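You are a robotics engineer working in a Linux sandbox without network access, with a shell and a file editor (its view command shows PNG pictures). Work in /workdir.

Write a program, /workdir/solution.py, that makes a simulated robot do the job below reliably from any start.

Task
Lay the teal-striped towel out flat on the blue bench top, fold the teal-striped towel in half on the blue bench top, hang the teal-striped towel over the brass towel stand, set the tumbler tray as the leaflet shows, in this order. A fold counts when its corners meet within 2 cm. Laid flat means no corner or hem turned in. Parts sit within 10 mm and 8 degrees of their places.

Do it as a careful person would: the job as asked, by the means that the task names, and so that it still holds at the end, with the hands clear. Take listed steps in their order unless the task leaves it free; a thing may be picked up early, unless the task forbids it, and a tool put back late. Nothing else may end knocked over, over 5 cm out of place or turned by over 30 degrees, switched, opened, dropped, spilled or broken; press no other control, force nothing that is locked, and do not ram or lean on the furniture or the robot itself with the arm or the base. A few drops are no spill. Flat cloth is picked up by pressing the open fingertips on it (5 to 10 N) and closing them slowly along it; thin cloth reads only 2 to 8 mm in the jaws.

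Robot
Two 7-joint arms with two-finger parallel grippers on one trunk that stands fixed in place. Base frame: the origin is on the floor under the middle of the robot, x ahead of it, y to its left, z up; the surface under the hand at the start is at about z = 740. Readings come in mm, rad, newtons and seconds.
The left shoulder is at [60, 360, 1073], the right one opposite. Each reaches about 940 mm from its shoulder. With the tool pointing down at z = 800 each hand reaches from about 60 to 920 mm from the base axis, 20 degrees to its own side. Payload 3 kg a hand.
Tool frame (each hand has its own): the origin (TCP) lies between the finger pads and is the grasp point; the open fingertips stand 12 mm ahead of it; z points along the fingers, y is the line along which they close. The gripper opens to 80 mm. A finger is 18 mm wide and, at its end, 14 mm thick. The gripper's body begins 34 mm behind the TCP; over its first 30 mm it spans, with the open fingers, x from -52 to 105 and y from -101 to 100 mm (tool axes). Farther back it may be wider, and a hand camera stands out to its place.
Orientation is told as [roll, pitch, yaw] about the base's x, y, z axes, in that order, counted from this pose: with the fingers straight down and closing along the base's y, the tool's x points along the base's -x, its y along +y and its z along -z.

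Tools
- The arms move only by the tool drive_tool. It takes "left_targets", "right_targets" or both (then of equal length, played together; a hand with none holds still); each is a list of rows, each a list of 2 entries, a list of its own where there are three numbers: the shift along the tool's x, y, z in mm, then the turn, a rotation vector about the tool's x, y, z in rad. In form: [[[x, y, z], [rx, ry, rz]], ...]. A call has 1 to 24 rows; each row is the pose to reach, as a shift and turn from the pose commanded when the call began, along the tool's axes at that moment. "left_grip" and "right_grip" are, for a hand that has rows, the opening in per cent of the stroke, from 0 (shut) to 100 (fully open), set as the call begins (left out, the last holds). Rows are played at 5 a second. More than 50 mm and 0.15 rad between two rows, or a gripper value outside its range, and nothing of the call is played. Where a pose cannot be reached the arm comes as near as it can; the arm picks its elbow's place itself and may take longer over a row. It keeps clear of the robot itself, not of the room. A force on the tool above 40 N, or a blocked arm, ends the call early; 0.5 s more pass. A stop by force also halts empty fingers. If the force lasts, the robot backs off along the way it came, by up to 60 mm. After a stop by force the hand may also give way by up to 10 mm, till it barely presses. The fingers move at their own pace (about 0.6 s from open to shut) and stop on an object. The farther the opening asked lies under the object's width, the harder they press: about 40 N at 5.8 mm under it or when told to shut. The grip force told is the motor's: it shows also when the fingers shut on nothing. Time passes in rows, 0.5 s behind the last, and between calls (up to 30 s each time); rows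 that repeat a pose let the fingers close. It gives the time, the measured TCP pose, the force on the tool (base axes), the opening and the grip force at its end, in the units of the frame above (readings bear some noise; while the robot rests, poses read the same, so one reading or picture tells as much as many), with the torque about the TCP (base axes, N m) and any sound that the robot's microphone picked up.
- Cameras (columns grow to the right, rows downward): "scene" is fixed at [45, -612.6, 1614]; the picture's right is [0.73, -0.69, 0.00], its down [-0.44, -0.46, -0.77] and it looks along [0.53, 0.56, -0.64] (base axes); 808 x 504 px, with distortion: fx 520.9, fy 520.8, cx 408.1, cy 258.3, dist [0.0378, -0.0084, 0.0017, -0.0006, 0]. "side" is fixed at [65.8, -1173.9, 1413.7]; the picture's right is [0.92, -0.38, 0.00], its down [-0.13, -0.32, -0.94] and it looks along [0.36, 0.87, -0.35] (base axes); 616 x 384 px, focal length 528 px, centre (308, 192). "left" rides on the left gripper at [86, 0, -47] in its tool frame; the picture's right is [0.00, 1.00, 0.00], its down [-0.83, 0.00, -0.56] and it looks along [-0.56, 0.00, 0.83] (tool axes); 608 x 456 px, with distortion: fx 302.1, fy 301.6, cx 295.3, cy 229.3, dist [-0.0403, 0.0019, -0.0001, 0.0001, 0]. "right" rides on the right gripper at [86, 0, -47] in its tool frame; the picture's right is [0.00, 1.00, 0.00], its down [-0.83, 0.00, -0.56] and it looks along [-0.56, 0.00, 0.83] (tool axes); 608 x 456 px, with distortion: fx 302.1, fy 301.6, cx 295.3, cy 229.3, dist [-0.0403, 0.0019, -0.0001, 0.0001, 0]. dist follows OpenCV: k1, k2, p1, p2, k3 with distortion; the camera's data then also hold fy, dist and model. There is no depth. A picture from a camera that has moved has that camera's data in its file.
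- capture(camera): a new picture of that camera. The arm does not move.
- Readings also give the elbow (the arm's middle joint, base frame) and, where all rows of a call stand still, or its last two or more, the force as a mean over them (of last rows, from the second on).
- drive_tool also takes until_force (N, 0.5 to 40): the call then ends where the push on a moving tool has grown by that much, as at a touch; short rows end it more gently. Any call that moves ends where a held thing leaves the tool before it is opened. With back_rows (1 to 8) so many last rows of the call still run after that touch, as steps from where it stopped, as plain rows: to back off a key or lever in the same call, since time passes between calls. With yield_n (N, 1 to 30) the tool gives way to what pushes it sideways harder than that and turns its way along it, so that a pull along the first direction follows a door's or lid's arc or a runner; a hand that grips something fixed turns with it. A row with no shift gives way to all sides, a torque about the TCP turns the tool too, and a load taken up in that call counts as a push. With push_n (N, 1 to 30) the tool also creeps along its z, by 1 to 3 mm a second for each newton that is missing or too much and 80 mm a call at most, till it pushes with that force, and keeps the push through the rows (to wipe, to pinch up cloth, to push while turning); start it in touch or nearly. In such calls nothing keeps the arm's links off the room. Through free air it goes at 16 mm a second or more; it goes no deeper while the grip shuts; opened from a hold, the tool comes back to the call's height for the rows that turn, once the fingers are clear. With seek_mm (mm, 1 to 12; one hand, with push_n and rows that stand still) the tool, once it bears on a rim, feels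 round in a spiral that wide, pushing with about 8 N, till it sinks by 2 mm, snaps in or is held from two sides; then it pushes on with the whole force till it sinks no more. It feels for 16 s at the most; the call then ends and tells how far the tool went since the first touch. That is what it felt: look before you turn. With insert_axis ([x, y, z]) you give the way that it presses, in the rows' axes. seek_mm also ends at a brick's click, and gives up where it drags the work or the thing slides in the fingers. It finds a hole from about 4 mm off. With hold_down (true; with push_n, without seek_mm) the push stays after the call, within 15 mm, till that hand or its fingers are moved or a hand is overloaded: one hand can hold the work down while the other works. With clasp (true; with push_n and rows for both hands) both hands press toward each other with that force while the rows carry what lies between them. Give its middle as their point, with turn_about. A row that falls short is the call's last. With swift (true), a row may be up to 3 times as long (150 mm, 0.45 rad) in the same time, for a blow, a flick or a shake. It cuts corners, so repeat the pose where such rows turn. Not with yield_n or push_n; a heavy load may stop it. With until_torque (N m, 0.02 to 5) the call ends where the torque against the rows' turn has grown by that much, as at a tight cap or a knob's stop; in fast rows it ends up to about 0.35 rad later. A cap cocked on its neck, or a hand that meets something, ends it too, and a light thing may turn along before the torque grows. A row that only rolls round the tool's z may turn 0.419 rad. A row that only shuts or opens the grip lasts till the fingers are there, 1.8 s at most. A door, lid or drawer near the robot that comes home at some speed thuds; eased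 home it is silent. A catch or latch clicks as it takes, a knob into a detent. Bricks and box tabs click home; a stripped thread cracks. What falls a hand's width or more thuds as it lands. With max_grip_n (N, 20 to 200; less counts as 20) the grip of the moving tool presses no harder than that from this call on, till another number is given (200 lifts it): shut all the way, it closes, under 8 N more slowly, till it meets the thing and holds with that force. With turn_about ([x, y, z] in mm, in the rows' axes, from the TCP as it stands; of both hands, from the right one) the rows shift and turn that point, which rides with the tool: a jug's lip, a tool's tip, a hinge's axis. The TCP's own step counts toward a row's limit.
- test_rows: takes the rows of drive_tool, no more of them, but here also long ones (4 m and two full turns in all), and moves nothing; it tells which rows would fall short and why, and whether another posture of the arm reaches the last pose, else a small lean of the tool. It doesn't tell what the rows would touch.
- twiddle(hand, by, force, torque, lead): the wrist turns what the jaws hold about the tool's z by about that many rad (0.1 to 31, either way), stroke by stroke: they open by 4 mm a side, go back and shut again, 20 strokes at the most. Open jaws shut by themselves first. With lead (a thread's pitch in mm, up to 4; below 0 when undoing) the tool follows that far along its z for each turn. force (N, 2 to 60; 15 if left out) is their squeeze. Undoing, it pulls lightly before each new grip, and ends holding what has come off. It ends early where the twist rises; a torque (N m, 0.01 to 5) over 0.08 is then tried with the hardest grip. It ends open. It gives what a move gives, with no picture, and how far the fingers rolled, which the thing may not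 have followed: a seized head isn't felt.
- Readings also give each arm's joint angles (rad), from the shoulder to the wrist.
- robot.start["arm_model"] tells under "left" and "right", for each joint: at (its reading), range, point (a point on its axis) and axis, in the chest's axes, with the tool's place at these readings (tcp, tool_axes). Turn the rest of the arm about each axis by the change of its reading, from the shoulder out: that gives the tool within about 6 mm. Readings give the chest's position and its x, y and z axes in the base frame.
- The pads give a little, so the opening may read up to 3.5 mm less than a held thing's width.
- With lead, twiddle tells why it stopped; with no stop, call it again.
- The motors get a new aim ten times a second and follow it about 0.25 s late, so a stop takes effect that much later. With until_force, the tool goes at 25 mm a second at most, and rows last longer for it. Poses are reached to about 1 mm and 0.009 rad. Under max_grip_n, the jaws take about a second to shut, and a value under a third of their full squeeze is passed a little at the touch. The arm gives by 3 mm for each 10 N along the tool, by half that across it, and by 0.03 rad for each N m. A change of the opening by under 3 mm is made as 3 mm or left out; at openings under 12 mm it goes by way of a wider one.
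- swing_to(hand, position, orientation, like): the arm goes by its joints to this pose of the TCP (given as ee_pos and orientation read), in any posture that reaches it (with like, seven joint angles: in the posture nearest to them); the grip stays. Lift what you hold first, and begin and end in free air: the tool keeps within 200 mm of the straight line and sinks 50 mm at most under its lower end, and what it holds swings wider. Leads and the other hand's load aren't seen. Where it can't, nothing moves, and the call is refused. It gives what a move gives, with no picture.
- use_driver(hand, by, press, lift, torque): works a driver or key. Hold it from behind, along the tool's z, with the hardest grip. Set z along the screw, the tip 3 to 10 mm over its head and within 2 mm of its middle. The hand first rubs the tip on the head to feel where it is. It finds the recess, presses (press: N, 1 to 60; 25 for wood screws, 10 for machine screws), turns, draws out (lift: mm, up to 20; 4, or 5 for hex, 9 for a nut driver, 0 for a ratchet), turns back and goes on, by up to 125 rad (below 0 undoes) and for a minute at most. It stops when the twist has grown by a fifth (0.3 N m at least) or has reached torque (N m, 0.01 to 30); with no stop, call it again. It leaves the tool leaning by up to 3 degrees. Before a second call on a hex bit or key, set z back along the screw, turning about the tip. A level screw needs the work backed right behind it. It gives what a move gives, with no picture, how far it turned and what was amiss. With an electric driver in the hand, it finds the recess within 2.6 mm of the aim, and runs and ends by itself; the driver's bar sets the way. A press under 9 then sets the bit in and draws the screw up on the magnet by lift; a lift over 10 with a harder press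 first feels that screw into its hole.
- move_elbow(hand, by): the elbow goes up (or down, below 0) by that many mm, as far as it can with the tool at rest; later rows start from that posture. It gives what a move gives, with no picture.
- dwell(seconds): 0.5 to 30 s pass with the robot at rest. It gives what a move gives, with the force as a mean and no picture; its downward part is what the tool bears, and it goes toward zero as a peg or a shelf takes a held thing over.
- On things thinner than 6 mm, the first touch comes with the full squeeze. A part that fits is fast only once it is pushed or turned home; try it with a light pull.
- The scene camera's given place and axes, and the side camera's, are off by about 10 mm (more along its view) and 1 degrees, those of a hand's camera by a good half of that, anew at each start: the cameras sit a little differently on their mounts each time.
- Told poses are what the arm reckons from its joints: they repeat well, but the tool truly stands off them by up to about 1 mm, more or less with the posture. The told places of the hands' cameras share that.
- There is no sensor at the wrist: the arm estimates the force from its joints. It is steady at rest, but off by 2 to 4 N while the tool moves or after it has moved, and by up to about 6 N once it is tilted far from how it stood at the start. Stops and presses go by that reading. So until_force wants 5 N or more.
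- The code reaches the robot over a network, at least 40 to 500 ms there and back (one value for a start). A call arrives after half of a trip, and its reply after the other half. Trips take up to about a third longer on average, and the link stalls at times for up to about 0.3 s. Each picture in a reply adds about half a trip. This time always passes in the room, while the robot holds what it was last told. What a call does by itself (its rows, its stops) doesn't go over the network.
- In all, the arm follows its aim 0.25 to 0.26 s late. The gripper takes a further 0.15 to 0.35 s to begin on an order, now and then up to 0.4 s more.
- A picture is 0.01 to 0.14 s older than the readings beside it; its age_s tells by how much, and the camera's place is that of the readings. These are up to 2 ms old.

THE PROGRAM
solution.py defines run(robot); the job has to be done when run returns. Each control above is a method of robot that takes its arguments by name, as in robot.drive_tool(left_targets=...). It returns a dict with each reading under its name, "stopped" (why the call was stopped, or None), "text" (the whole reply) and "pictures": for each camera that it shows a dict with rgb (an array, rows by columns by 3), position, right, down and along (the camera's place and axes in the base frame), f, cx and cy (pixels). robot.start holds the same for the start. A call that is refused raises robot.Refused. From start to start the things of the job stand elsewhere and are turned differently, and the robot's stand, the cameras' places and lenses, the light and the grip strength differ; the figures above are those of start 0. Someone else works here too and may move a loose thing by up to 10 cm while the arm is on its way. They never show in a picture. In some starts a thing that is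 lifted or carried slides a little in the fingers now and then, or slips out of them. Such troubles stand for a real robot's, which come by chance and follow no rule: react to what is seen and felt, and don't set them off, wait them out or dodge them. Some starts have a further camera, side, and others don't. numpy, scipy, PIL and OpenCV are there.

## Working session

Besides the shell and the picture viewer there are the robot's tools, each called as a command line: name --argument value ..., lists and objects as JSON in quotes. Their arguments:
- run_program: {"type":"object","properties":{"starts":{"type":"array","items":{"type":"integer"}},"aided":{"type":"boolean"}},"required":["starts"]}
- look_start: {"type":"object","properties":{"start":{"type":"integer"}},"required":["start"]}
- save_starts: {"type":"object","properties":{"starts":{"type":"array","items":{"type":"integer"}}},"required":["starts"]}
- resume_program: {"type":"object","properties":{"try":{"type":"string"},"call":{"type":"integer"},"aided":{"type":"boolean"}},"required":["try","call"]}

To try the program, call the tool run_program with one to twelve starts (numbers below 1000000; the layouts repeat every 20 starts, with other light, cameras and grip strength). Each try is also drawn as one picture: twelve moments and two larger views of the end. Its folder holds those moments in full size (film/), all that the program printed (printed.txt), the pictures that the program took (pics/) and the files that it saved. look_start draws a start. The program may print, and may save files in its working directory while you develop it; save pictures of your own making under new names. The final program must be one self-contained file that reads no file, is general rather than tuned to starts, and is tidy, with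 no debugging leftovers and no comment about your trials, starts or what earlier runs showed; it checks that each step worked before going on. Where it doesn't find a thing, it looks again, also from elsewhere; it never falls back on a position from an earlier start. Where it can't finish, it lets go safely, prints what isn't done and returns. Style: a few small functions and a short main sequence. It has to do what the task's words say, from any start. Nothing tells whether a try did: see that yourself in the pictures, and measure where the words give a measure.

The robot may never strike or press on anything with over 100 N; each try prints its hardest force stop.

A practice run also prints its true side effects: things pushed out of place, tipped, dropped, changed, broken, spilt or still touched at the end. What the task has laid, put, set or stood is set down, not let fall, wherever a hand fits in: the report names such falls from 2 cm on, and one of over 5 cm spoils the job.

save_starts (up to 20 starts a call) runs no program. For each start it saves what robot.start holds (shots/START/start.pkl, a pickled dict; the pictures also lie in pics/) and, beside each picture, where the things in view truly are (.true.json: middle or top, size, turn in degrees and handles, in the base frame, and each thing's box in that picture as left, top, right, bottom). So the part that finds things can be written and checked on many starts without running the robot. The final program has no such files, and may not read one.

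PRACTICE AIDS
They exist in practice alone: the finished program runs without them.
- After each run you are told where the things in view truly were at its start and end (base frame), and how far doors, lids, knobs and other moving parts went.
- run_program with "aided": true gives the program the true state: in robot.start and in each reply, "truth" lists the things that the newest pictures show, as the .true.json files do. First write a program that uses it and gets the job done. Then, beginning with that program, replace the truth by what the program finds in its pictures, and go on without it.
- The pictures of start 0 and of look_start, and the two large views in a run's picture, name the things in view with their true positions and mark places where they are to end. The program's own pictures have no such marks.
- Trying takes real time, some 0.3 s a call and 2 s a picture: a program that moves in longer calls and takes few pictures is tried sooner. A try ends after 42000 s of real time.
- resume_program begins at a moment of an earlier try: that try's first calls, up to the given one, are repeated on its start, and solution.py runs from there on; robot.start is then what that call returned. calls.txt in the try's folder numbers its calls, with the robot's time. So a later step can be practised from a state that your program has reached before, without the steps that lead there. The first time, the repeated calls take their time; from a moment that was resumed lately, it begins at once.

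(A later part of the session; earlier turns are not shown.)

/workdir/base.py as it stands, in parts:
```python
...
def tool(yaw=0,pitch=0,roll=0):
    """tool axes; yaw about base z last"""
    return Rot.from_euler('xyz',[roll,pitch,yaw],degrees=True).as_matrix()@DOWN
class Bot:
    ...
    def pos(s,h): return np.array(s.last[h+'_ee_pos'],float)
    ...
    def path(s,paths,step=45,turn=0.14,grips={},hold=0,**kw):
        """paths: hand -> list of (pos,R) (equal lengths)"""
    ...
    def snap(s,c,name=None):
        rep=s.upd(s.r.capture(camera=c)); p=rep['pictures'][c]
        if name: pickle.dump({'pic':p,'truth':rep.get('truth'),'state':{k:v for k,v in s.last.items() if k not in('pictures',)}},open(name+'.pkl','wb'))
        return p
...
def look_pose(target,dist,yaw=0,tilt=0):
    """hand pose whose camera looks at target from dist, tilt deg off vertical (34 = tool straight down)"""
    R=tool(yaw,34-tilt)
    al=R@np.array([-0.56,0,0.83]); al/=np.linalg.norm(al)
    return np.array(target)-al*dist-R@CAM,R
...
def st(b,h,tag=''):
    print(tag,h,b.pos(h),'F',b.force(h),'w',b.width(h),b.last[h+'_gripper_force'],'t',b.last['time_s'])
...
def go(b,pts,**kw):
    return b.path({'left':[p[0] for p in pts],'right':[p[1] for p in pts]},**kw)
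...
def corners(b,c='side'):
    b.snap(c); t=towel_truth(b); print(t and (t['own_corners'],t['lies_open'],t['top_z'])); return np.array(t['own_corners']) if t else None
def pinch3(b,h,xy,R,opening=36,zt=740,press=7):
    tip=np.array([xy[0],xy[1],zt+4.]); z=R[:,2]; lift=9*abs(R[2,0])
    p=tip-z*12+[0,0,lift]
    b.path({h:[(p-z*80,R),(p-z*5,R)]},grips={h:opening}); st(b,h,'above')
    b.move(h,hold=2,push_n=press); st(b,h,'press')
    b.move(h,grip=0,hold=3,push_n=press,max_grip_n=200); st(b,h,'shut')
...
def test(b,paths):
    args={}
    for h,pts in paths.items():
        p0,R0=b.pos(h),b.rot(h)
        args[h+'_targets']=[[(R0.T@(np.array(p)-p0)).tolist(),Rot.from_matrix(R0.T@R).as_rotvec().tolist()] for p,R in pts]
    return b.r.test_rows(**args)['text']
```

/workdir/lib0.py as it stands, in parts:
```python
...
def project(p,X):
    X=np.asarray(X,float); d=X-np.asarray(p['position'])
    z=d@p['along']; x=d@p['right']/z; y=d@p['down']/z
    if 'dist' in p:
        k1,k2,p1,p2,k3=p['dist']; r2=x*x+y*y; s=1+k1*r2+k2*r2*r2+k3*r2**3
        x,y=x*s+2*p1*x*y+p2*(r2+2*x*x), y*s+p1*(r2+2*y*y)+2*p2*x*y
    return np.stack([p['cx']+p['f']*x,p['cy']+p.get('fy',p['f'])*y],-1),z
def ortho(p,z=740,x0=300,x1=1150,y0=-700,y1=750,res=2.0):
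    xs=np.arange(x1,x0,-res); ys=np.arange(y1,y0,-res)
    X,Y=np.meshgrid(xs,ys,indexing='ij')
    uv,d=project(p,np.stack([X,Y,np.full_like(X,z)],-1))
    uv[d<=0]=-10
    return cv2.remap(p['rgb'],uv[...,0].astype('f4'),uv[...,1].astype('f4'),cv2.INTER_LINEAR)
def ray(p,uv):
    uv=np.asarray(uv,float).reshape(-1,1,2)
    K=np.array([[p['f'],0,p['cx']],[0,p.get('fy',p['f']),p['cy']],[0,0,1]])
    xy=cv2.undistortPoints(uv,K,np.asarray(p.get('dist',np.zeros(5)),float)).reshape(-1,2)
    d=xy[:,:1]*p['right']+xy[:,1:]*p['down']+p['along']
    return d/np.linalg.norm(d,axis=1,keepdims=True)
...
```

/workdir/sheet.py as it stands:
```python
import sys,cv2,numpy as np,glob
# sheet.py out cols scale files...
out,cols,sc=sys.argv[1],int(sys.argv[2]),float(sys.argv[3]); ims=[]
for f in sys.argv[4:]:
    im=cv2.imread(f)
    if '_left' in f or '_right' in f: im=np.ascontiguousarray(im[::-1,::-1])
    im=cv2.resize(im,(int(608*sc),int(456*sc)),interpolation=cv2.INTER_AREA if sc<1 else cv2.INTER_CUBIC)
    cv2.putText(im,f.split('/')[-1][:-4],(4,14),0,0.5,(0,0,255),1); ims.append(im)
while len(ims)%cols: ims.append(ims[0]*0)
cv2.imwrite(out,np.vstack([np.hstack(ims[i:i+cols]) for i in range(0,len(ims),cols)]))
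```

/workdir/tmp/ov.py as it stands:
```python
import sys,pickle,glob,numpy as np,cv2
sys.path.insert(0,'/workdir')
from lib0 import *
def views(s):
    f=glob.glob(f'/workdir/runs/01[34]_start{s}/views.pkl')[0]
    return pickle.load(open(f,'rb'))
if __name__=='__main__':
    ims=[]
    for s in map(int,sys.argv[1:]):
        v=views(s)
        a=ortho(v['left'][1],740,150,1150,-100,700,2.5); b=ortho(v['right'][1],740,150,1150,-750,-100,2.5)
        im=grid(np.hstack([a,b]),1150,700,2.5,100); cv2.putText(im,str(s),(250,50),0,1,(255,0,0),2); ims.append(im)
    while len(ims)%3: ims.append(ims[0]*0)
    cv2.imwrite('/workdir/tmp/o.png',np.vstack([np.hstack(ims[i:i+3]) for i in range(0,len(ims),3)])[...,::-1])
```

```bash
cd /workdir && head -1 runs/016_start3/printed.txt | cut -c1-2500; tail -n +2 runs/016_start3/printed.txt | sed -e 's/; another posture[^|]*//g' -e 's/; no clear[^|]*//g' -e 's/ hand : row//g' -e 's/would meet the other arm/MEET/g' -e 's/short by//g' -e 's/ mm and / /g' -e 's/ rad//g' | cut -c1-150
```

```text
{'left': {'at': [0.3639, 0.03491, 0.07592, 1.76924, -0.00401, 1.33919, 0.44087], 'range': [[-2.86234, 2.86234], [-1.72788, 1.72788], [-2.86234, 2.86234], [0.10472, 3.03687], [-2.86234, 2.86234], [-0.57596, 3.12414], [-3.64774, 2.07694]], 'point': [[60.0, 360.0, 0.0], [60.0, 360.0, 0.0], [70.3, 356.1, 315.8], [144.9, 321.0, 312.9], [500.2, 153.8, 304.5], [500.2, 153.8, 304.5], [579.7, 116.4, 197.3]], 'axis': [[0.0, 0.0, -1.0], [0.3559, 0.9345, 0.0], [-0.0326, 0.0124, -0.9994], [0.4257, 0.9049, -0.0026], [-0.8801, 0.4147, 0.2311], [0.4265, 0.9045, 0.0012], [0.0009, -0.0018, 1.0]], 'slides': [False, False, False, False, False, False, False], 'tcp': [579.6, 116.6, 97.3], 'tool_axes': [[-1.0, -0.0003, 0.0009], [-0.0003, 1.0, 0.0018], [-0.0009, 0.0018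, -1.0]]}, 'right': {'at': [0.08849, -0.24749, 0.0761, 1.98217, 0.02199, 1.40621, 0.15987], 'range': [[-2.86234, 2.86234], [-1.72788, 1.72788], [-2.86234, 2.86234], [0.10472, 3.03687], [-2.86234, 2.86234], [-0.57596, 3.12414], [-3.64774, 2.07694]], 'point': [[60.0, -360.0, 0.0], [60.0, -360.0, 0.0], [-17.1, -366.8, 306.4], [61.8, -353.5, 326.5], [448.9, -289.8, 345.0], [448.9, -289.8, 345.0], [535.7, -275.5, 238.0]], 'axis': [[0.0, 0.0, 1.0], [-0.0884, 0.9961, 0.0], [-0.244, -0.0216, 0.9695], [-0.1616, 0.9867, -0.0186], [0.974, 0.1564, -0.1638], [-0.1581, 0.9874, 0.0031], [-0.0006, 0.0031, -1.0]], 'slides': [False, False, False, False, False, False, False], 'tcp': [535.7, -275.2, 138.0], 'tool_axes': [[-1.0, 0.0012, 0.0006], [0.0012, 1.0, 0.0031], [-0.0006, 0.0031, -1.0]]}}
210 260 45 0 every row is in reach
210 260 60 0 every row is in reach
210 260 75 0 every row is in reach
210 260 90 0 every row is in reach
210 260 75 20 every row is in reach
210 260 75 -20 every row is in reach
210 360 45 0 every row is in reach
210 360 60 0 every row is in reach
210 360 75 0 every row is in reach
210 360 90 0 every row is in reach
210 360 75 20 every row is in reach
210 360 75 -20 every row is in reach
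210 470 45 0 every row is in reach
210 470 60 0 every row is in reach
210 470 75 0 every row is in reach
210 470 90 0 every row is in reach
210 470 75 20 every row is in reach
210 470 75 -20 every row is in reach
260 410 45 0 every row is in reach
260 410 60 0 every row is in reach
260 410 75 0 every row is in reach
260 410 90 0 every row is in reach
260 410 75 20 every row is in reach
260 410 75 -20 every row is in reach
310 360 45 0 every row is in reach
310 360 60 0 every row is in reach
310 360 75 0 every row is in reach
310 360 90 0 every row is in reach
310 360 75 20 every row is in reach
310 360 75 -20 every row is in reach
315 460 45 0 right 6 (row 6: is stretched;  9.0 0.0
315 460 60 0 every row is in reach
315 460 75 0 every row is in reach
315 460 90 0 every row is in reach
315 460 75 20 every row is in reach
315 460 75 -20 every row is in reach
365 415 45 0 every row is in reach
365 415 60 0 every row is in reach
365 415 75 0 every row is in reach
365 415 90 0 every row is in reach
365 415 75 20 every row is in reach
365 415 75 -20 every row is in reach
455 410 45 0 left 5, 6, 7 (row 5: is stretched;  31.0 0.209| right 5, 6, 7 (row 5: MEET;  72.0 0.297
455 410 60 0 left 5, 6, 7 (row 5: is stretched;  30.0 0.209| right 5, 6 (row 5: MEET;  42.0 0.192
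455 410 75 0 left 5, 6, 7 (row 5: is stretched;  29.0 0.209| right 6 (row 6: MEET;  152.0 0.0
455 410 90 0 left 5, 6, 7 (row 5: is stretched;  30.0 0.209| right 6 (row 6: MEET;  101.0 0.0
455 410 75 20 left 5, 6 (row 5: is stretched;  60.0 0.454| right 5 (row 5: MEET;  108.0 0.541
455 410 75 -20 left 5, 6, 7 (row 5: is stretched;  12.0 0.087| right 6 (row 6: MEET;  52.0 0.0
455 460 45 0 left 5, 6, 7 (row 5: MEET;  25.0 0.175| right 5, 6, 7, 8 (row 5: MEET;  72.0 0.297
455 460 60 0 left 5, 6, 7 (row 5: MEET;  25.0 0.175| right 5, 6, 7 (row 5: MEET;  59.0 0.262
455 460 75 0 left 5, 6, 7 (row 5: is stretched;  24.0 0.175| right 5, 6, 7 (row 5: MEET;  16.0 0.087
455 460 90 0 left 5, 6, 7 (row 5: is stretched;  25.0 0.175| right 6, 7 (row 6: MEET;  116.0 0.0
455 460 75 20 left 5, 6 (row 5: MEET;  49.0 0.367| right 5, 6, 7 (row 5: MEET;  102.0 0.524
455 460 75 -20 left 5, 6, 7 (row 5: is stretched;  13.0 0.087| right 6, 7 (row 6: MEET;  80.0 0.0
```

```bash
cd /workdir && cat > t1.py <<'E'
import re
def RX(a): return Rot.from_euler('x',a,degrees=True).as_matrix()
def RY(a): return Rot.from_euler('y',a,degrees=True).as_matrix()
def RZ(a): return Rot.from_euler('z',a,degrees=True).as_matrix()
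def run(robot):
    b=Bot(robot)
    b.path({'left':[([520,250,1000],tool(-90))],'right':[([520,-50,1000],tool(90))]})
    for front,ys in [(455,410),(455,460),(210,470),(210,260)]:
        for phi,yr in [(60,0),(75,0),(90,0),(75,-20),(90,-20),(90,-35)]:
          out=[]
          for phl,pl in [(0,10),(0,20),(0,35),(-20,10),(-20,20),(-20,35),(-40,20),(-40,35)]:
            xc=front+265; yc=ys-300; xm=front+220; L=[];R=[]
            def add(c,a,f):
                d=RZ(-a)@np.array([0,130.,0]); c=np.array(c,float)
                Rr=RZ(-a+90+yr*f)@RX(phi*f)@tool(0); Rl=RZ(-a+90)@RX(phl*f)@RY(-pl*f)@tool(-180)
                R.append((c-d-Rr[:,2]*[25,25,0],Rr)); L.append((c+d-Rl[:,2]*[25,25,0],Rl))
            add([xc,yc,860],0,0); add([xc,yc,760],0,0); add([xc-120,yc,1030],0,0); add([front+190,yc+30,1130],45,.5); add([xm,ys-140,1205],90,1)
            add([xm,ys+22,1205],90,1); add([xm,ys+22,1085],90,1); add([xm,ys-85,1040],90,1); add([xm,ys-120,960],90,1); add([xm,ys-90,890],90,1)
            t=test(b,{'left':L,'right':R})
            out.append('ok' if 'short' not in t else '/'.join(m[0][0]+m[1]+('M' if 'meet' in m[2] else 's')+m[3] for m in re.findall(r'(left|right) hand.*?\(row (\d+): (.*?); short by (\d+)',t)))
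          print(front,ys,phi,yr,' '.join(out))
E
cat base.py t1.py > solution.py
```

```text
(no output)
```

run_program --starts '[3]' --aided true

```text
start 3: the program ran to its end; ended at 63 s after 193 calls; force stops 0; side effects: none; picture: runs/017_start3/film.png
truly, at the start (base frame, mm): teal-striped towel middle [614.0, 87.0, 760.0], its own corners [[484.0, 23.0, 743.0], [598.0, 62.0, 743.0], [721.0, 75.0, 762.0], [536.0, 245.0, 744.0]], 33% lying open; blue bench top top [815.0, 20.0, 740.0], turned -90.0 degrees; tumbler tray middle [548.0, -314.0, 744.0], turned 85.0 degrees; round mat middle [838.0, -199.0, 784.0], turned -18.0 degrees; tooth glass middle [678.0, -288.0, 783.0], turned -87.0 degrees; round mat middle [824.0, -241.0, 784.0], turned -18.0 degrees; tooth glass middle [719.0, -385.0, 783.0], turned -122.0 degrees
truly, at the end (base frame, mm): teal-striped towel middle [614.0, 87.0, 760.0], its own corners [[484.0, 23.0, 743.0], [598.0, 62.0, 743.0], [721.0, 75.0, 762.0], [536.0, 245.0, 744.0]], 33% lying open; blue bench top top [815.0, 20.0, 740.0], turned -90.0 degrees; tumbler tray middle [548.0, -314.0, 744.0], turned 85.0 degrees; round mat middle [838.0, -199.0, 784.0], turned -18.0 degrees; tooth glass middle [678.0, -288.0, 783.0], turned -87.0 degrees; round mat middle [824.0, -241.0, 784.0], turned -18.0 degrees; tooth glass middle [719.0, -385.0, 783.0], turned -122.0 degrees; coaster rack middle [833.0, -220.0, 757.0], turned -108.0 degrees
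455 410 60 0 r6s6 l7M102/r5M24 l7M78/r5M101 r6s6 r6s6 l7M73/r6M116 r6s6 r6s6
455 410 75 0 ok ok l7M103/r5M55 ok ok ok ok ok
455 410 90 0 ok ok l7M105/r5M5 ok ok ok ok ok
455 410 75 -20 ok ok l7M101/r5M44 ok ok ok ok ok
455 410 90 -20 ok ok l7M98/r6M144 ok ok ok ok ok
455 410 90 -35 l9M29/r8s114 l10M67/r8s114 l7M86/r5s10 l10M67/r8s114 l10M57/r8s114 l10M67/r8s114 r8s114 l10M51/r8s114
455 460 60 0 l6M40/r6s56 l6M153/r5M25 l7M75/r5M117 r6s56 r6s56 l8M108/r5M21 r6s56 r6s56
455 460 75 0 r6s31 l7M50/r6s31 l7M101/r5M85 r6s31 r6s31 l7M89/r6s31 r6s31 r6s31
455 460 90 0 r6s24 r6s24 l7M104/r5M17 r6s24 r6s24 r6s24 r6s24 r6s24
455 460 75 -20 r6s16 r6s16 l7M106/r5M75 r6s16 r6s16 l7M90/r6s16 r6s16 r6s16
455 460 90 -20 r6s25 r6s25 l7M98/r5M19 r6s25 r6s25 r6s25 r6s25 r6s25
455 460 90 -35 l10M33/r6s35 l7M9/r6s35 l6M52/r6M94 r6s35 r6s35 r6s35 r6s35 r6s35
210 470 60 0 ok ok l7M101/r5M57 ok ok l7M91/r6M54 ok ok
210 470 75 0 ok ok l7M101/r6M146 ok ok l8M108/r8M108 ok ok
210 470 90 0 ok ok l7M105/r6M95 ok ok ok ok ok
210 470 75 -20 r9M57 r9M57 l7M106/r6M105 l10s72/r6s14 l10M71/r9M57 l8M98/r8M98 l10M30/r7M13 l8M69/r7M13
210 470 90 -20 r6M146 r6M146 l7M99/r5s26 r6M146 r6M146 r6M146 r6M146 r6M146
210 470 90 -35 r5M24 r5M24 r5M24 r5M24 r5M24 r5M24 r5M24 r5M24
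210 260 60 0 ok ok l7M45/r6M44 ok ok ok ok ok
210 260 75 0 ok ok ok ok ok ok ok ok
210 260 90 0 ok ok ok ok ok ok ok ok
210 260 75 -20 r9s50 r9s50 r9s50 r9s50 r9s50 r9s50 r9s50 r9s50
210 260 90 -20 r7M105 r7M105 l8M68/r7M105 r7M105 r7M105 r7M105 r7M105 r7M105
210 260 90 -35 r6M82 r6M82 r6M82 r6M82 r6M82 r6M82 r6M82 r6M82
```

```bash
cd /workdir
cat > t1.py <<'E'
def RX(a): return Rot.from_euler('x',a,degrees=True).as_matrix()
def RY(a): return Rot.from_euler('y',a,degrees=True).as_matrix()
def RZ(a): return Rot.from_euler('z',a,degrees=True).as_matrix()
def run(robot):
    b=Bot(robot)
    front,ys=455,410
    b.path({'left':[([690,215,900],tool(-90))],'right':[([690,-45,900],tool(90))]})
    pinch3(b,'left',[699,212],tool(-90),opening=44,zt=741); b.snap('left')
    pinch3(b,'right',[697,-45],tool(90),opening=44,zt=741); b.snap('right')
    sep=np.linalg.norm(b.pos('left')-b.pos('right')); yc=84; xm=front+225
    def P(c,a,f,g=1):
        d=RZ(-a)@np.array([0,sep/2,0]); c=np.array(c,float)
        Rr=RZ(-a+90)@RX(75*f)@tool(0); Rl=RZ(-a+90)@RX(-20*f*g)@RY(-10*f)@tool(-180)
        return (c+d-Rl[:,2]*[20,20,0],Rl),(c-d-Rr[:,2]*[20,20,0],Rr)
    go(b,[P([690,yc,800],0,0),P([600,yc,1030],0,0)],step=30); st(b,'left'); st(b,'right'); corners(b)
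    go(b,[P([front+190,yc+30,1130],45,.5),P([xm,ys-140,1235],90,1),P([xm,ys+22,1235],90,1)],step=30,hold=3); st(b,'left'); st(b,'right'); corners(b); b.snap('left'); b.snap('right')
    go(b,[P([xm,ys+22,1090],90,1)],step=20); corners(b); b.snap('left'); b.snap('right')
    go(b,[P([xm,ys-25,1078],90,1),P([xm,ys-85,1040],90,1),P([xm,ys-115,970],90,1),P([xm,ys-85,890],90,1)],step=20); st(b,'left'); st(b,'right'); corners(b); b.snap('left'); b.snap('right')
    go(b,[P([xm,ys-85,890],90,1)],grips={'left':40,'right':40},hold=3); corners(b)
    go(b,[P([xm,ys-150,900],90,1),P([xm,ys-300,1050],90,.5)],step=30); corners(b); b.snap('right')
    b.path({'left':[look_pose([700,410,880],450,80,50)],'right':[([450,-250,1100],tool(0))]},grips={'left':80}); corners(b,'left')
E
cat base.py t1.py > solution.py
```

```text
(no output)
```

resume_program --try "runs/011_start3" --call 85 --aided true

```text
start 3: the program ran to its end; ended at 180 s after 31 calls; force stops 2, the hardest at 52 N; side effects: none; picture: runs/018_start3/film.png
truly, at the start (base frame, mm): teal-striped towel middle [614.0, 87.0, 760.0], its own corners [[484.0, 23.0, 743.0], [598.0, 62.0, 743.0], [721.0, 75.0, 762.0], [536.0, 245.0, 744.0]], 33% lying open; blue bench top top [815.0, 20.0, 740.0], turned -90.0 degrees; tumbler tray middle [548.0, -314.0, 744.0], turned 85.0 degrees; round mat middle [838.0, -199.0, 784.0], turned -18.0 degrees; tooth glass middle [678.0, -288.0, 783.0], turned -87.0 degrees; round mat middle [824.0, -241.0, 784.0], turned -18.0 degrees; tooth glass middle [719.0, -385.0, 783.0], turned -122.0 degrees
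truly, at the end (base frame, mm): teal-striped towel middle [726.0, 390.0, 757.0], its own corners [[638.0, 311.0, 743.0], [868.0, 326.0, 743.0], [702.0, 373.0, 775.0], [555.0, 325.0, 743.0]], 30% lying open; blue bench top top [815.0, 20.0, 740.0], turned -90.0 degrees; tumbler tray middle [548.0, -314.0, 744.0], turned 85.0 degrees; round mat middle [838.0, -199.0, 784.0], turned -18.0 degrees; tooth glass middle [678.0, -288.0, 783.0], turned -87.0 degrees; round mat middle [824.0, -241.0, 784.0], turned -18.0 degrees; tooth glass middle [719.0, -385.0, 783.0], turned -122.0 degrees
above left [699.2 210.6 762.2] F [-0.5  1.9  2.6] w 44.1 0.1 t 135.4
press left [698.7 211.  759.7] F [0.1 0.5 4.5] w 44.1 0.0 t 136.8
shut left [699.3 210.9 758.4] F [-0.3  0.8  6.8] w 4.6 24.3 t 139.2
above right [697.1 -45.6 762.2] F [ 0.2 -3.6 -0.5] w 44.5 0.0 t 142.0
press right [697.2 -46.  759.2] F [-1.5 -3.8  6.7] w 44.5 0.3 t 143.5
shut right [697.6 -45.6 759.6] F [ 1.  -2.4  6.2] w 4.6 24.3 t 145.4
 left [ 598.9  212.2 1027.3] F [ 1.  -0.1  1.5] w 4.6 24.1 t 149.8
 right [ 599.8  -44.8 1027. ] F [ 0.9 -0.9 -0.8] w 4.6 24.1 t 149.8
([[576.0, -66.0, 829.0], [575.0, 228.0, 832.0], [607.0, 235.0, 760.0], [601.0, -62.0, 755.0]], 0.08, 1028.0)
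 left [ 803.9  428.8 1233.6] F [ 1.1  0.3 -0.2] w 4.6 24.0 t 159.1
 right [ 552.2  411.9 1233.8] F [-2.2  0.8 -4. ] w 4.6 23.7 t 159.1
([[518.0, 464.0, 1065.0], [812.0, 442.0, 1040.0], [822.0, 399.0, 969.0], [526.0, 430.0, 973.0]], 0.09, 1237.0)
([[518.0, 465.0, 922.0], [812.0, 454.0, 897.0], [823.0, 412.0, 825.0], [527.0, 428.0, 830.0]], 0.09, 1094.0)
stopped stopped in row 15 (left hand): the force on the tool passed its limit at 52 N (the readings are from after the stop); the commanded pose is now the measured one
 left [806.  308.9 951.9] F [1.2 0.9 5. ] w 4.6 24.2 t 168.1
 right [551.9 294.1 926.9] F [ 0.9  0.2 -3.4] w 4.6 24.0 t 168.1
([[527.0, 444.0, 926.0], [823.0, 443.0, 920.0], [839.0, 415.0, 844.0], [543.0, 423.0, 830.0]], 0.33, 970.0)
stopped stopped in row 2 (left hand): the force on the tool passed its limit at 49 N (the readings are from after the stop); the commanded pose is now the measured one
([[527.0, 448.0, 940.0], [822.0, 449.0, 920.0], [837.0, 388.0, 847.0], [542.0, 408.0, 836.0]], 0.18, 971.0)
([[638.0, 311.0, 743.0], [868.0, 326.0, 743.0], [702.0, 373.0, 775.0], [555.0, 325.0, 743.0]], 0.3, 797.0)
([[638.0, 311.0, 743.0], [868.0, 326.0, 743.0], [702.0, 373.0, 775.0], [555.0, 325.0, 743.0]], 0.3, 797.0)
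```

```bash
cd /workdir && python sheet.py tmp/a.png 4 0.72 $(ls runs/018_start3/pics/*.png | tail -n +4)
```

```text
(no output)
```

View /workdir/tmp/a.png

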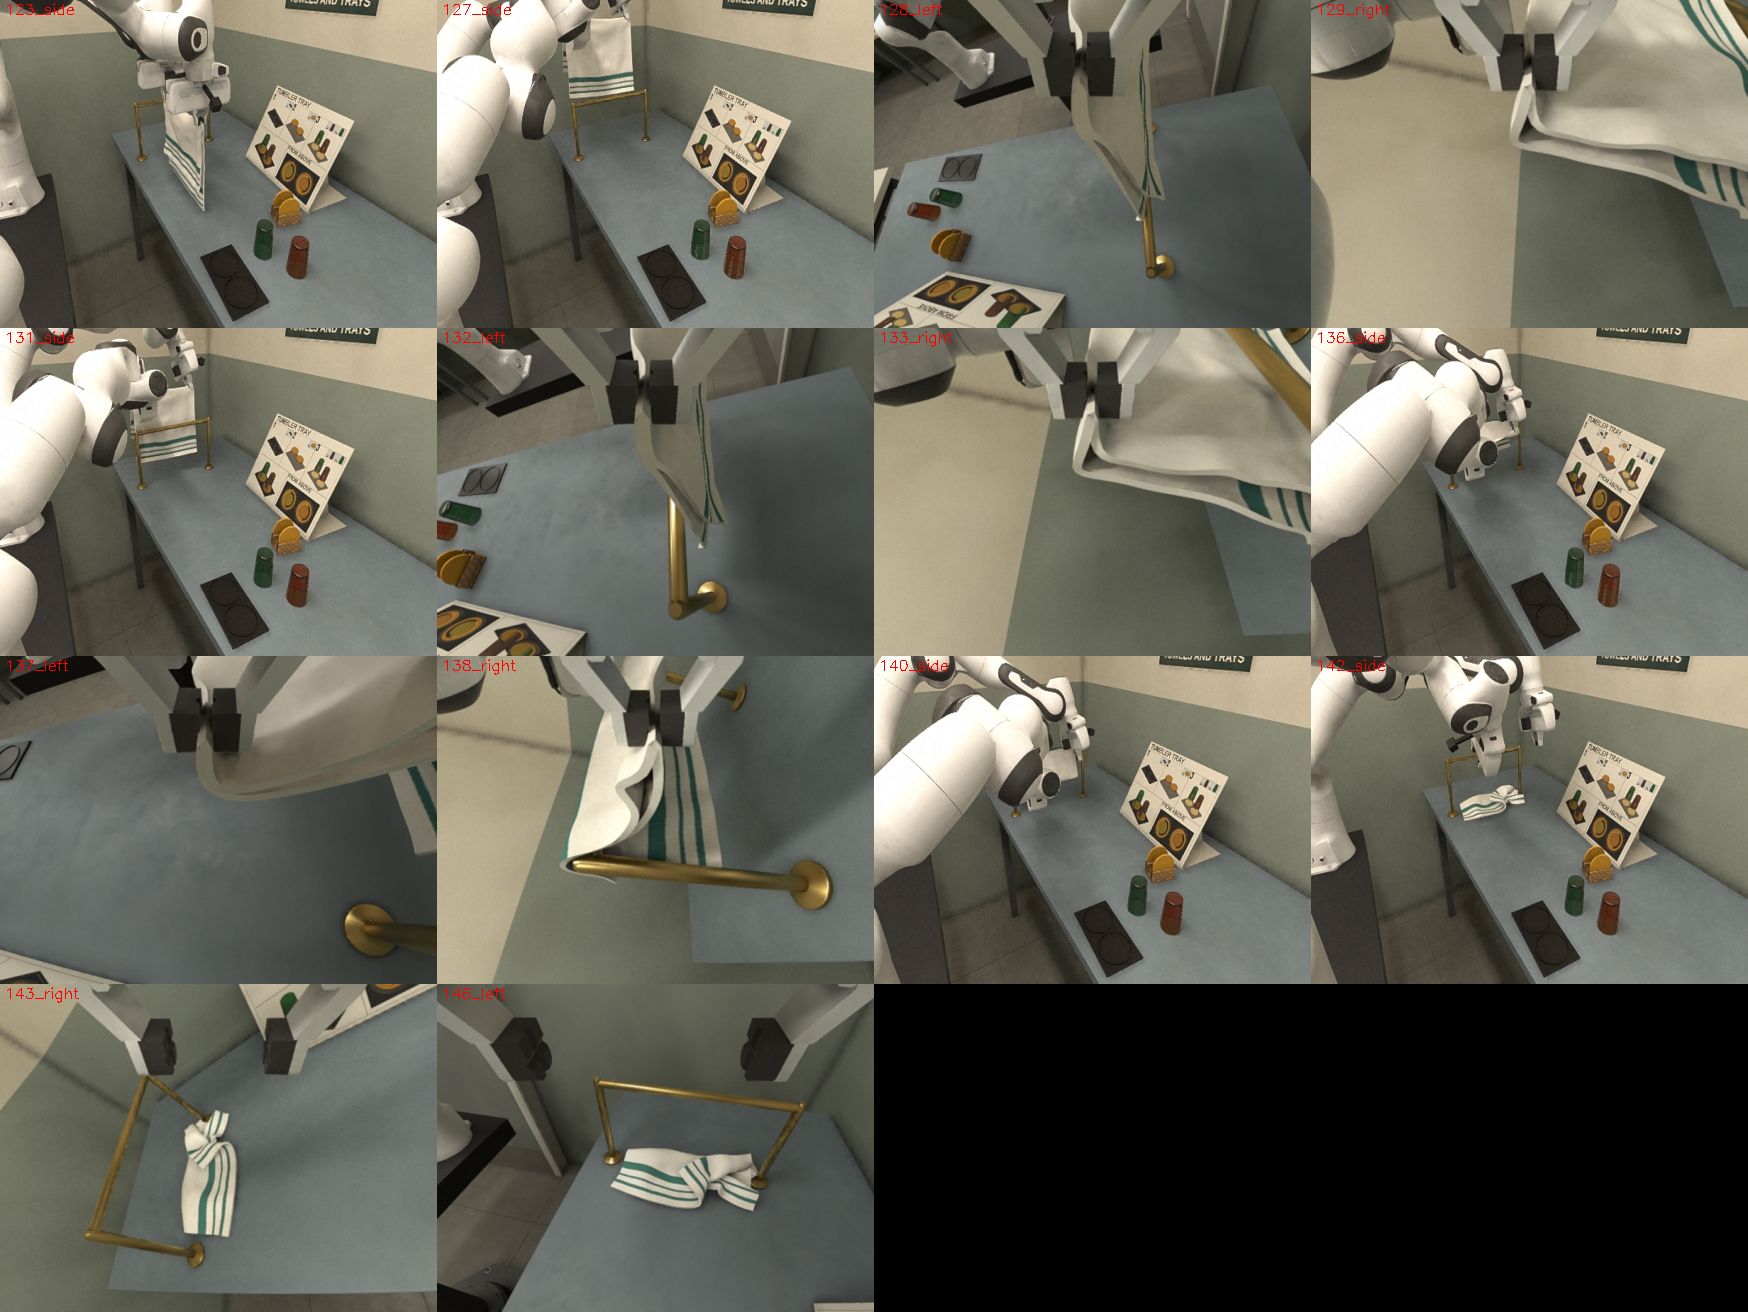

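```bash
cd /workdir
cat > tmp/ba.py <<'E'
import sys,time,itertools
sys.path.insert(0,'/workdir/tmp')
from ov import *
from scipy.optimize import least_squares
from scipy.spatial.transform import Rotation as Rot
def axes(p): return np.stack([p['right'],p['down'],p['along']],1)
def feats(p):
    g=cv2.cvtColor(p['rgb'],cv2.COLOR_RGB2GRAY)
    k,d=cv2.SIFT_create(1200,contrastThreshold=0.015).detectAndCompute(g,None)
    uv=np.array([q.pt for q in k])-0.25
    return ray(p,uv)@axes(p),d
def calib(V,sig=(0.01,5.)):
    F=[feats(p) for h,p in V]; M=[]
    for i,j in itertools.combinations(range(len(V)),2):
        m=cv2.BFMatcher().knnMatch(F[i][1],F[j][1],k=2)
        for a,b in m:
            if a.distance<0.8*b.distance: M.append((i,j,*F[i][0][a.queryIdx],*F[j][0][a.trainIdx]))
    M=np.array(M); I,J=M[:,0].astype(int),M[:,1].astype(int); A,B=M[:,2:5],M[:,5:8]
    H=np.array([h=='right' for h,p in V],int); R0=np.array([axes(p) for h,p in V]); P0=np.array([p['position'] for h,p in V])
    def geo(x):
        x=x.reshape(2,6); R=R0@Rot.from_rotvec(x[H,:3]).as_matrix(); P=P0+np.einsum('nij,nj->ni',R0,x[H,3:])
        a=np.einsum('nij,nj->ni',R[I],A); b=np.einsum('nij,nj->ni',R[J],B); d=P[J]-P[I]
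        n=np.cross(a,b); nn=(n*n).sum(1); s=(np.cross(d,b)*n).sum(1)/nn; t=(np.cross(d,a)*n).sum(1)/nn
        gap=(d*n).sum(1)/np.sqrt(nn)
        return 300*gap/np.hypot(s,t),(P[I]+a*s[:,None]+P[J]+b*t[:,None])/2,np.minimum(s,t),nn
    x=np.zeros(12); e,X,s,nn=geo(x); keep=(abs(e)<15)&(s>200)&(s<1600)&(nn>0.01)
    for sc in (3,0.5):
        f=lambda x:np.r_[geo(x)[0][keep],x/np.tile(np.repeat(sig,3),2)]
        r=least_squares(lambda x:np.r_[sc*np.arcsinh(geo(x)[0][keep]/sc)/sc**.5,x/np.tile(np.repeat(sig,3),2)],x,loss='cauchy',x_scale=np.tile(np.repeat(sig,3),2)); x=r.x
        e,X,s,nn=geo(x); keep&=abs(e)<2.5*sc**.5+.0
    return x.reshape(2,6),X[keep],e[keep],I[keep],J[keep]
def fix(p,c):
    R=axes(p); q=dict(p); q['position']=p['position']+R@c[3:]; R=R@Rot.from_rotvec(c[:3]).as_matrix()
    q['right'],q['down'],q['along']=R.T; return q
def allviews(s):
    v=views(s); V=[(h,{k:(np.array(x) if isinstance(x,list) else x) for k,x in p.items()}) for h in v for p in v[h]]; return V
if __name__=='__main__':
  np.set_printoptions(precision=1,suppress=True,linewidth=200)
  for s in [43,63,83,20,21,22]+list(range(24,40)):
    t=time.time(); V=allviews(s); c,X,e,I,J=calib(V)
    zz=X[:,2]; fl=zz[abs(zz)<40]; be=zz[abs(zz-742)<8]
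    print(s,len(X),'cross',((I<4)&(J>=4)).sum(),'rms %.2f'%e.std(),'L',np.degrees(c[0,:3]),c[0,3:],'R',np.degrees(c[1,:3]),c[1,3:],'floor',len(fl),np.median(fl).round(1) if len(fl) else '', 'bench',len(be),np.median(be).round(1),'t %.1f'%(time.time()-t))
E
python tmp/ba.py
```

```text
43 989 cross 355 rms 0.59 L [-0.7 -0.3  0. ] [3.6 7.9 3.4] R [-0.1 -0.2 -0.2] [ 7.3  3.5 -5.3] floor 80 -0.8 bench 216 745.3 t 0.7
63 947 cross 358 rms 0.59 L [ 0.3 -0.2  0.2] [ 1.2  1.8 -0.4] R [-0.1  0.5 -0.2] [ 8.1  2.9 -0.2] floor 72 -0.2 bench 132 744.4 t 0.8
83 1127 cross 399 rms 0.56 L [0.9 0.  0.4] [-1.   5.9  3.1] R [ 0.5  0.3 -0.1] [-0.1  4.3  5.4] floor 191 6.4 bench 172 746.8 t 0.6
20 1103 cross 290 rms 0.55 L [-0.1  0.1  0. ] [4.8 0.8 4.3] R [ 0.1  0.  -0.7] [ 1.7 -5.2  1.2] floor 0  bench 90 744.7 t 0.6
21 1020 cross 266 rms 0.55 L [ 0.1 -0.5 -0.3] [4.7 1.2 6.6] R [-0.1 -0.1  0. ] [4.5 1.1 3.9] floor 24 4.8 bench 145 746.3 t 0.6
22 1193 cross 444 rms 0.54 L [ 0.2 -0.5 -0.2] [ 1.3  2.2 -9.9] R [-0.3 -0.1  0.5] [  3.2   0.4 -13.1] floor 2 14.2 bench 174 745.7 t 0.7
24 1167 cross 331 rms 0.50 L [0.2 0.1 0.1] [0.8 2.4 1.7] R [ 0.4  0.4 -0.2] [ 0.2  5.4 -4.1] floor 5 -0.9 bench 143 745.6 t 0.5
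25 1400 cross 451 rms 0.49 L [ 0.2 -0.1  0.1] [-1.5 -4.8  7. ] R [-0.2  0.4 -0.2] [6.2 4.1 9.8] floor 0  bench 209 743.1 t 0.7
26 976 cross 267 rms 0.57 L [-0.   0.1 -0.4] [-3.3 -2.2  8.6] R [-0.2 -0.3 -0.3] [-2.2  5.7  0.8] floor 0  bench 71 746.0 t 0.6
27 1082 cross 272 rms 0.53 L [-0.5  0.3 -0.4] [ 3.3  1.3 -8.4] R [-0.4 -0.3 -0. ] [-2.6  0.1  0.1] floor 1 -11.4 bench 129 744.8 t 0.6
28 1328 cross 346 rms 0.49 L [0.4 0.5 0. ] [-2.2 -1.6  2.9] R [-0.7  0.1 -0.3] [3.8 2.6 6.1] floor 1 1.3 bench 93 745.2 t 0.6
29 1397 cross 242 rms 0.52 L [ 0.5 -0.1  0.2] [-1.3  2.8 -2. ] R [ 0.5  0.4 -0.4] [-2.3 -0.4 15.4] floor 0  bench 115 745.0 t 0.7
30 1305 cross 455 rms 0.54 L [-0.5  0.2  0.1] [-4.4 -0.2  7.5] R [ 0.4 -0.8  0.8] [-1.7  2.2  4.1] floor 0  bench 87 744.9 t 0.5
31 1314 cross 173 rms 0.48 L [-0.3 -0.4  0.4] [-5.8  0.4  3.4] R [ 0.7  0.8 -0.2] [ 2.2 -0.3  3.8] floor 0  bench 78 744.7 t 0.6
32 1143 cross 245 rms 0.50 L [-0.5  0.   0.2] [  0.6   4.6 -11. ] R [0.3 0.4 0.5] [2.6 2.8 3.3] floor 0  bench 99 746.1 t 0.6
33 1223 cross 383 rms 0.53 L [-0.3  0.6 -0.2] [ 0.4 -1.2 -1.6] R [-0.5  0.3  0.6] [-3.  -5.2 15. ] floor 9 0.2 bench 220 746.0 t 0.6
34 1039 cross 330 rms 0.54 L [ 0.1  0.5 -0.3] [ 2.8 -1.7 16.7] R [ 0.5 -0.5 -0.1] [-3.  -3.4  0.1] floor 5 3.7 bench 171 746.2 t 0.6
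35 1209 cross 302 rms 0.55 L [-0.5 -0.1 -0.2] [ 1.1 -0.7  9.2] R [ 0.5  0.1 -0.1] [ 4.2 -1.6  4.2] floor 1 -0.2 bench 104 745.7 t 0.6
36 1188 cross 290 rms 0.54 L [-0.7 -0.3  0.3] [ 3.9 -0.3  7.4] R [-0.9  0.5 -0.8] [-0.1 -0.9 14.7] floor 0  bench 116 743.4 t 0.6
37 1115 cross 229 rms 0.52 L [-0.3  0.3  0. ] [ 5.7 -0.1  0.9] R [ 0.5 -0.   0.3] [ -2.5   2.8 -19.9] floor 2 5.0 bench 133 745.2 t 0.6
38 1039 cross 228 rms 0.56 L [-0.6 -0.3 -0.5] [ 4.8 -1.   6.4] R [-0.   0.9 -0.1] [ 0.5  4.7 -0. ] floor 1 -0.9 bench 102 745.5 t 0.7
39 1363 cross 487 rms 0.50 L [-0.1 -0.4  0.3] [ 1.8 -0.7 -7.1] R [0.3 0.6 0.4] [ 5.  -1.5  3.4] floor 0  bench 92 745.9 t 0.6
```

```bash
cd /workdir && cat > tmp/fing.py <<'E'
import sys
sys.path.insert(0,'/workdir/tmp')
from ba import *
NOM=np.array([[0,1,0],[-0.829,0,-0.559],[-0.559,0,0.829]]).T
rows=[]
def crop(p,c,side):
    q=dict(p); q['position']=np.array([86.,0,-47]); q['right'],q['down'],q['along']=NOM.T; q=fix(q,c)
    Z,Y=np.meshgrid(np.arange(25,-25,-.5),side*np.arange(25,75,.5),indexing='ij')
    uv,_=project(q,np.stack([np.full_like(Z,9),Y,Z],-1))
    im=cv2.remap(p['rgb'],uv[...,0].astype('f4'),uv[...,1].astype('f4'),cv2.INTER_LINEAR)
    im=np.clip(im*1.6,0,255).astype('u1'); im[26,::3]=(255,0,0); im[::3,30]=(255,0,0); return im
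C={}
cols=[]
for s in [43,63,83,20,21,22]+list(range(24,36)):
    V=allviews(s); c=calib(V,(0.008,np.array([4,4,9])[0]) if 0 else (0.01,7.))[0]
    cols.append(np.vstack([crop(V[i][1],cc,sd) for i,k in((1,0),(5,1)) for cc in (c[k]*0,c[k]) for sd in (1,-1)]))
cv2.imwrite('tmp/a.png',np.hstack(cols)[...,::-1])
p=V[1][1]; print({k:v for k,v in p.items() if k!='rgb'})
E
python tmp/fing.py
```

```text
{'position': array([ 470.7,  150.1, 1298.2]), 'right': array([ 0.005 ,  1.    , -0.0023]), 'down': array([ 0.9957, -0.0047,  0.0919]), 'along': array([ 0.0918, -0.0027, -0.9957]), 'f': 302.1, 'cx': 295.3, 'cy': 229.3, 'fy': 301.6, 'dist': array([-0.0403,  0.0019, -0.0001,  0.0001,  0.    ]), 'model': 'radial', 'age_s': 0.038}
```

View /workdir/tmp/a.png

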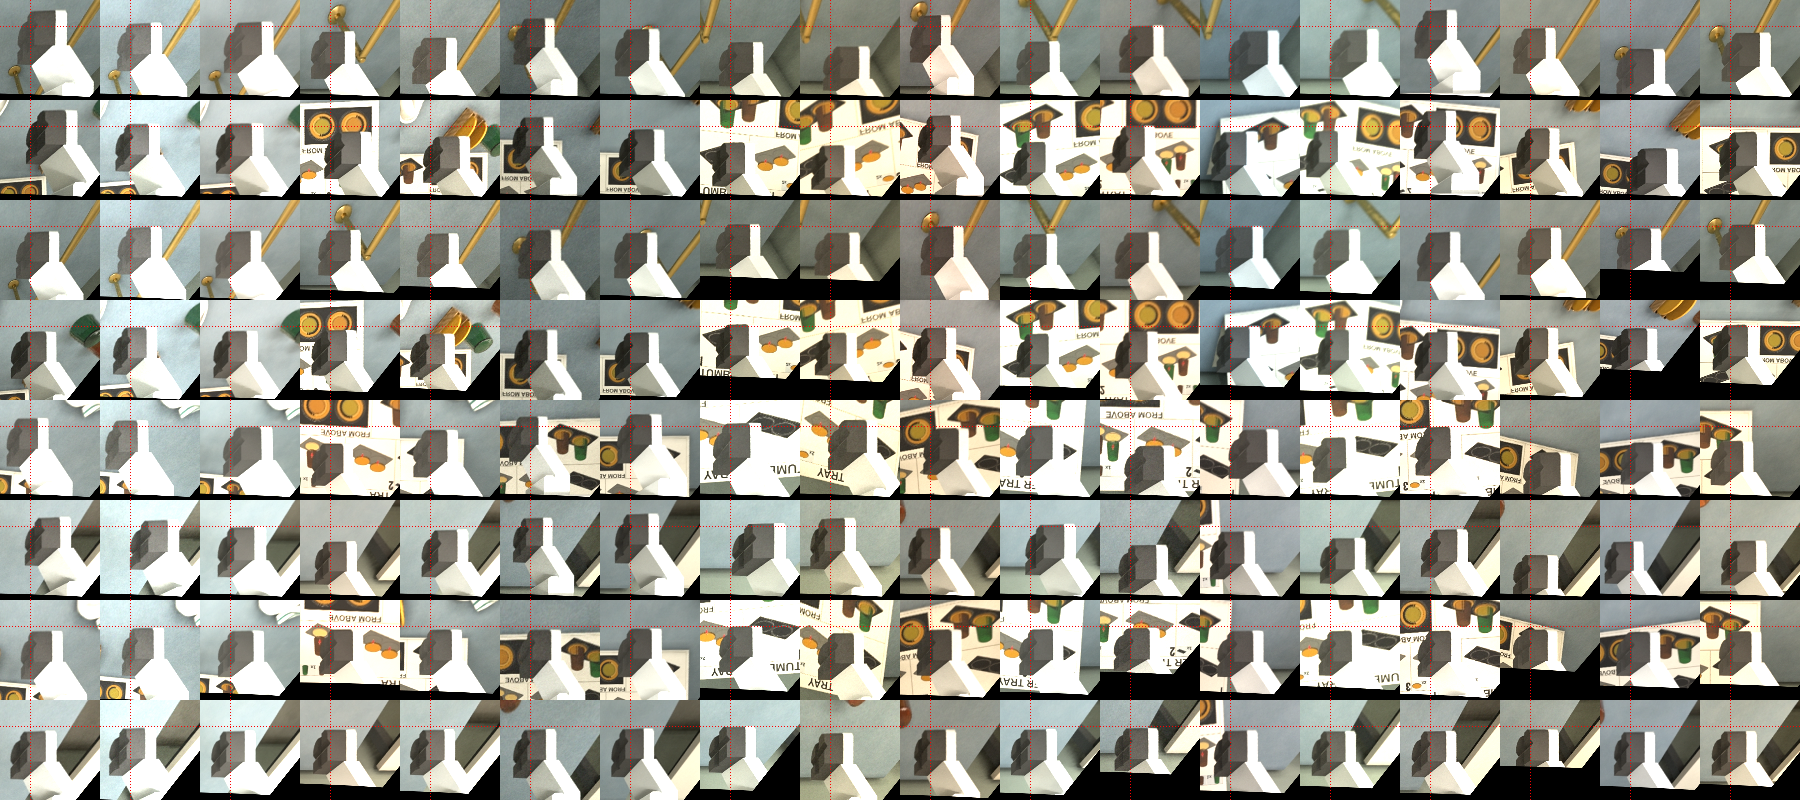

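```bash
cd /workdir
cat > tmp/col.py <<'E'
import sys
sys.path.insert(0,'/workdir/tmp')
from ba import *
np.set_printoptions(precision=2,suppress=True,linewidth=220)
for s in [43,63,83,20,22,27,30,31,33,39]:
    V=allviews(s); out=[]
    for h,p in V:
        o=ortho(p,740,480,880,-600,500,5).reshape(-1,3).astype(float); o=o[o.sum(1)>20]
        m=np.median(o,0); w=o[(o.sum(1)>1.5*m.sum())&(o[:,2]>.6*o[:,0])]; w=np.median(w,0) if len(w)>30 else m*np.nan
        out.append('%3d %+.2f %+.2f|%3.0f %+.2f %+.2f'%(m[1],np.log(m[0]/m[1]),np.log(m[2]/m[1]),w[1],np.log(w[0]/w[1]),np.log(w[2]/w[1])))
    print(s,'  '.join(out[:4])); print('  ','  '.join(out[4:]))
E
python tmp/col.py; python sheet.py tmp/a.png 4 0.72 runs/014_start31/pics/*_left.png runs/014_start31/pics/*_right.png runs/014_start39/pics/*_left.png runs/014_start39/pics/*_right.png
```

```text
43 102 -0.08 -0.02|189 +0.02 -0.11   95 -0.09 -0.02|196 +0.01 -0.09  115 -0.09 -0.03|218 +0.01 -0.11   94 -0.09 -0.02|175 +0.02 -0.10
   115 -0.07 -0.02|203 +0.03 -0.09  121 -0.07 -0.02|227 +0.02 -0.09  118 -0.07 -0.01|216 +0.03 -0.09  132 -0.07 -0.02|236 +0.02 -0.08
63 131 -0.10 +0.01|245 +0.01 -0.06  136 -0.10 +0.01|252 +0.00 -0.03  134 -0.10 +0.01|242 +0.00 -0.06  145 -0.10 +0.01|252 +0.00 -0.04
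   131 -0.10 -0.01|229 +0.01 -0.06  144 -0.09 -0.01|252 +0.00 -0.05  130 -0.10 +0.00|221 +0.00 -0.07  125 -0.10 -0.01|222 +0.00 -0.07
83 121 -0.04 -0.02|221 +0.03 -0.08  122 -0.05 -0.02|227 +0.03 -0.08  128 -0.05 -0.02|226 +0.04 -0.08  134 -0.05 -0.02|232 +0.04 -0.09
   128 -0.07 -0.02|226 +0.00 -0.08  138 -0.08 -0.03|242 -0.00 -0.06  136 -0.08 -0.01|242 +0.00 -0.07  132 -0.08 -0.02|231 +0.00 -0.08
20 106 -0.04 -0.04|181 +0.05 -0.12  115 -0.05 -0.03|199 +0.04 -0.12  102 -0.05 -0.03|180 +0.04 -0.13  111 -0.07 -0.03|187 +0.05 -0.13
   120 -0.01 -0.06|188 +0.10 -0.16  120 +0.00 -0.06|192 +0.10 -0.15  115 +0.00 -0.05|186 +0.10 -0.16  118 +0.00 -0.06|198 +0.10 -0.16
22  92 -0.08 -0.02|156 +0.03 -0.12   83 -0.08 -0.02|143 +0.02 -0.10   84 -0.06 -0.02|149 +0.03 -0.13   92 -0.06 -0.02|160 +0.04 -0.12
    98 -0.07 -0.02|155 +0.04 -0.12   95 -0.08 -0.02|159 +0.02 -0.11  101 -0.07 -0.02|165 +0.04 -0.12   91 -0.07 -0.02|156 +0.04 -0.12
27  91 +0.03 -0.07|153 +0.13 -0.16   98 +0.04 -0.06|166 +0.12 -0.15   87 +0.06 -0.07|162 +0.13 -0.16   90 +0.04 -0.07|165 +0.14 -0.16
    93 +0.01 -0.09|147 +0.10 -0.18   92 +0.00 -0.08|151 +0.09 -0.18   95 +0.00 -0.08|157 +0.10 -0.18   90 +0.00 -0.08|165 +0.09 -0.19
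30  91 -0.15 +0.05|168 -0.04 -0.06   98 -0.14 +0.05|182 -0.03 -0.05   95 -0.16 +0.05|169 -0.04 -0.05  111 -0.11 +0.05|189 -0.04 -0.05
   101 -0.02 -0.01|174 +0.07 -0.11  101 -0.03 +0.00|169 +0.07 -0.11  109 -0.03 +0.01|169 +0.07 -0.11  111 -0.02 -0.01|188 +0.07 -0.11
31  97 -0.12 -0.03|179 -0.01 -0.13  122 -0.10 -0.03|222 +0.00 -0.12  105 -0.11 -0.03|193 -0.01 -0.13  112 -0.08 -0.05|207 -0.00 -0.13
   117 -0.08 -0.04|190 +0.03 -0.15  125 -0.08 -0.05|208 +0.03 -0.15  117 -0.08 -0.04|186 +0.03 -0.15  120 -0.08 -0.04|204 +0.03 -0.15
33  89 -0.01 -0.09|161 +0.07 -0.16  102 -0.01 -0.08|195 +0.08 -0.16   93 -0.02 -0.09|170 +0.08 -0.17  101 +0.00 -0.08|174 +0.09 -0.16
   101 -0.02 -0.08|185 +0.07 -0.15   98 -0.02 -0.07|181 +0.06 -0.15  100 -0.02 -0.07|167 +0.08 -0.16   96 -0.02 -0.08|173 +0.06 -0.16
39  92 -0.12 -0.03|165 -0.01 -0.13   87 -0.12 -0.02|162 -0.01 -0.12   92 -0.13 -0.02|174 -0.01 -0.12   97 -0.11 -0.03|168 -0.01 -0.13
   100 -0.08 -0.01|163 +0.01 -0.12  101 -0.10 -0.01|178 +0.01 -0.12   99 -0.11 -0.01|156 +0.01 -0.12   99 -0.11 -0.01|174 +0.01 -0.12
```

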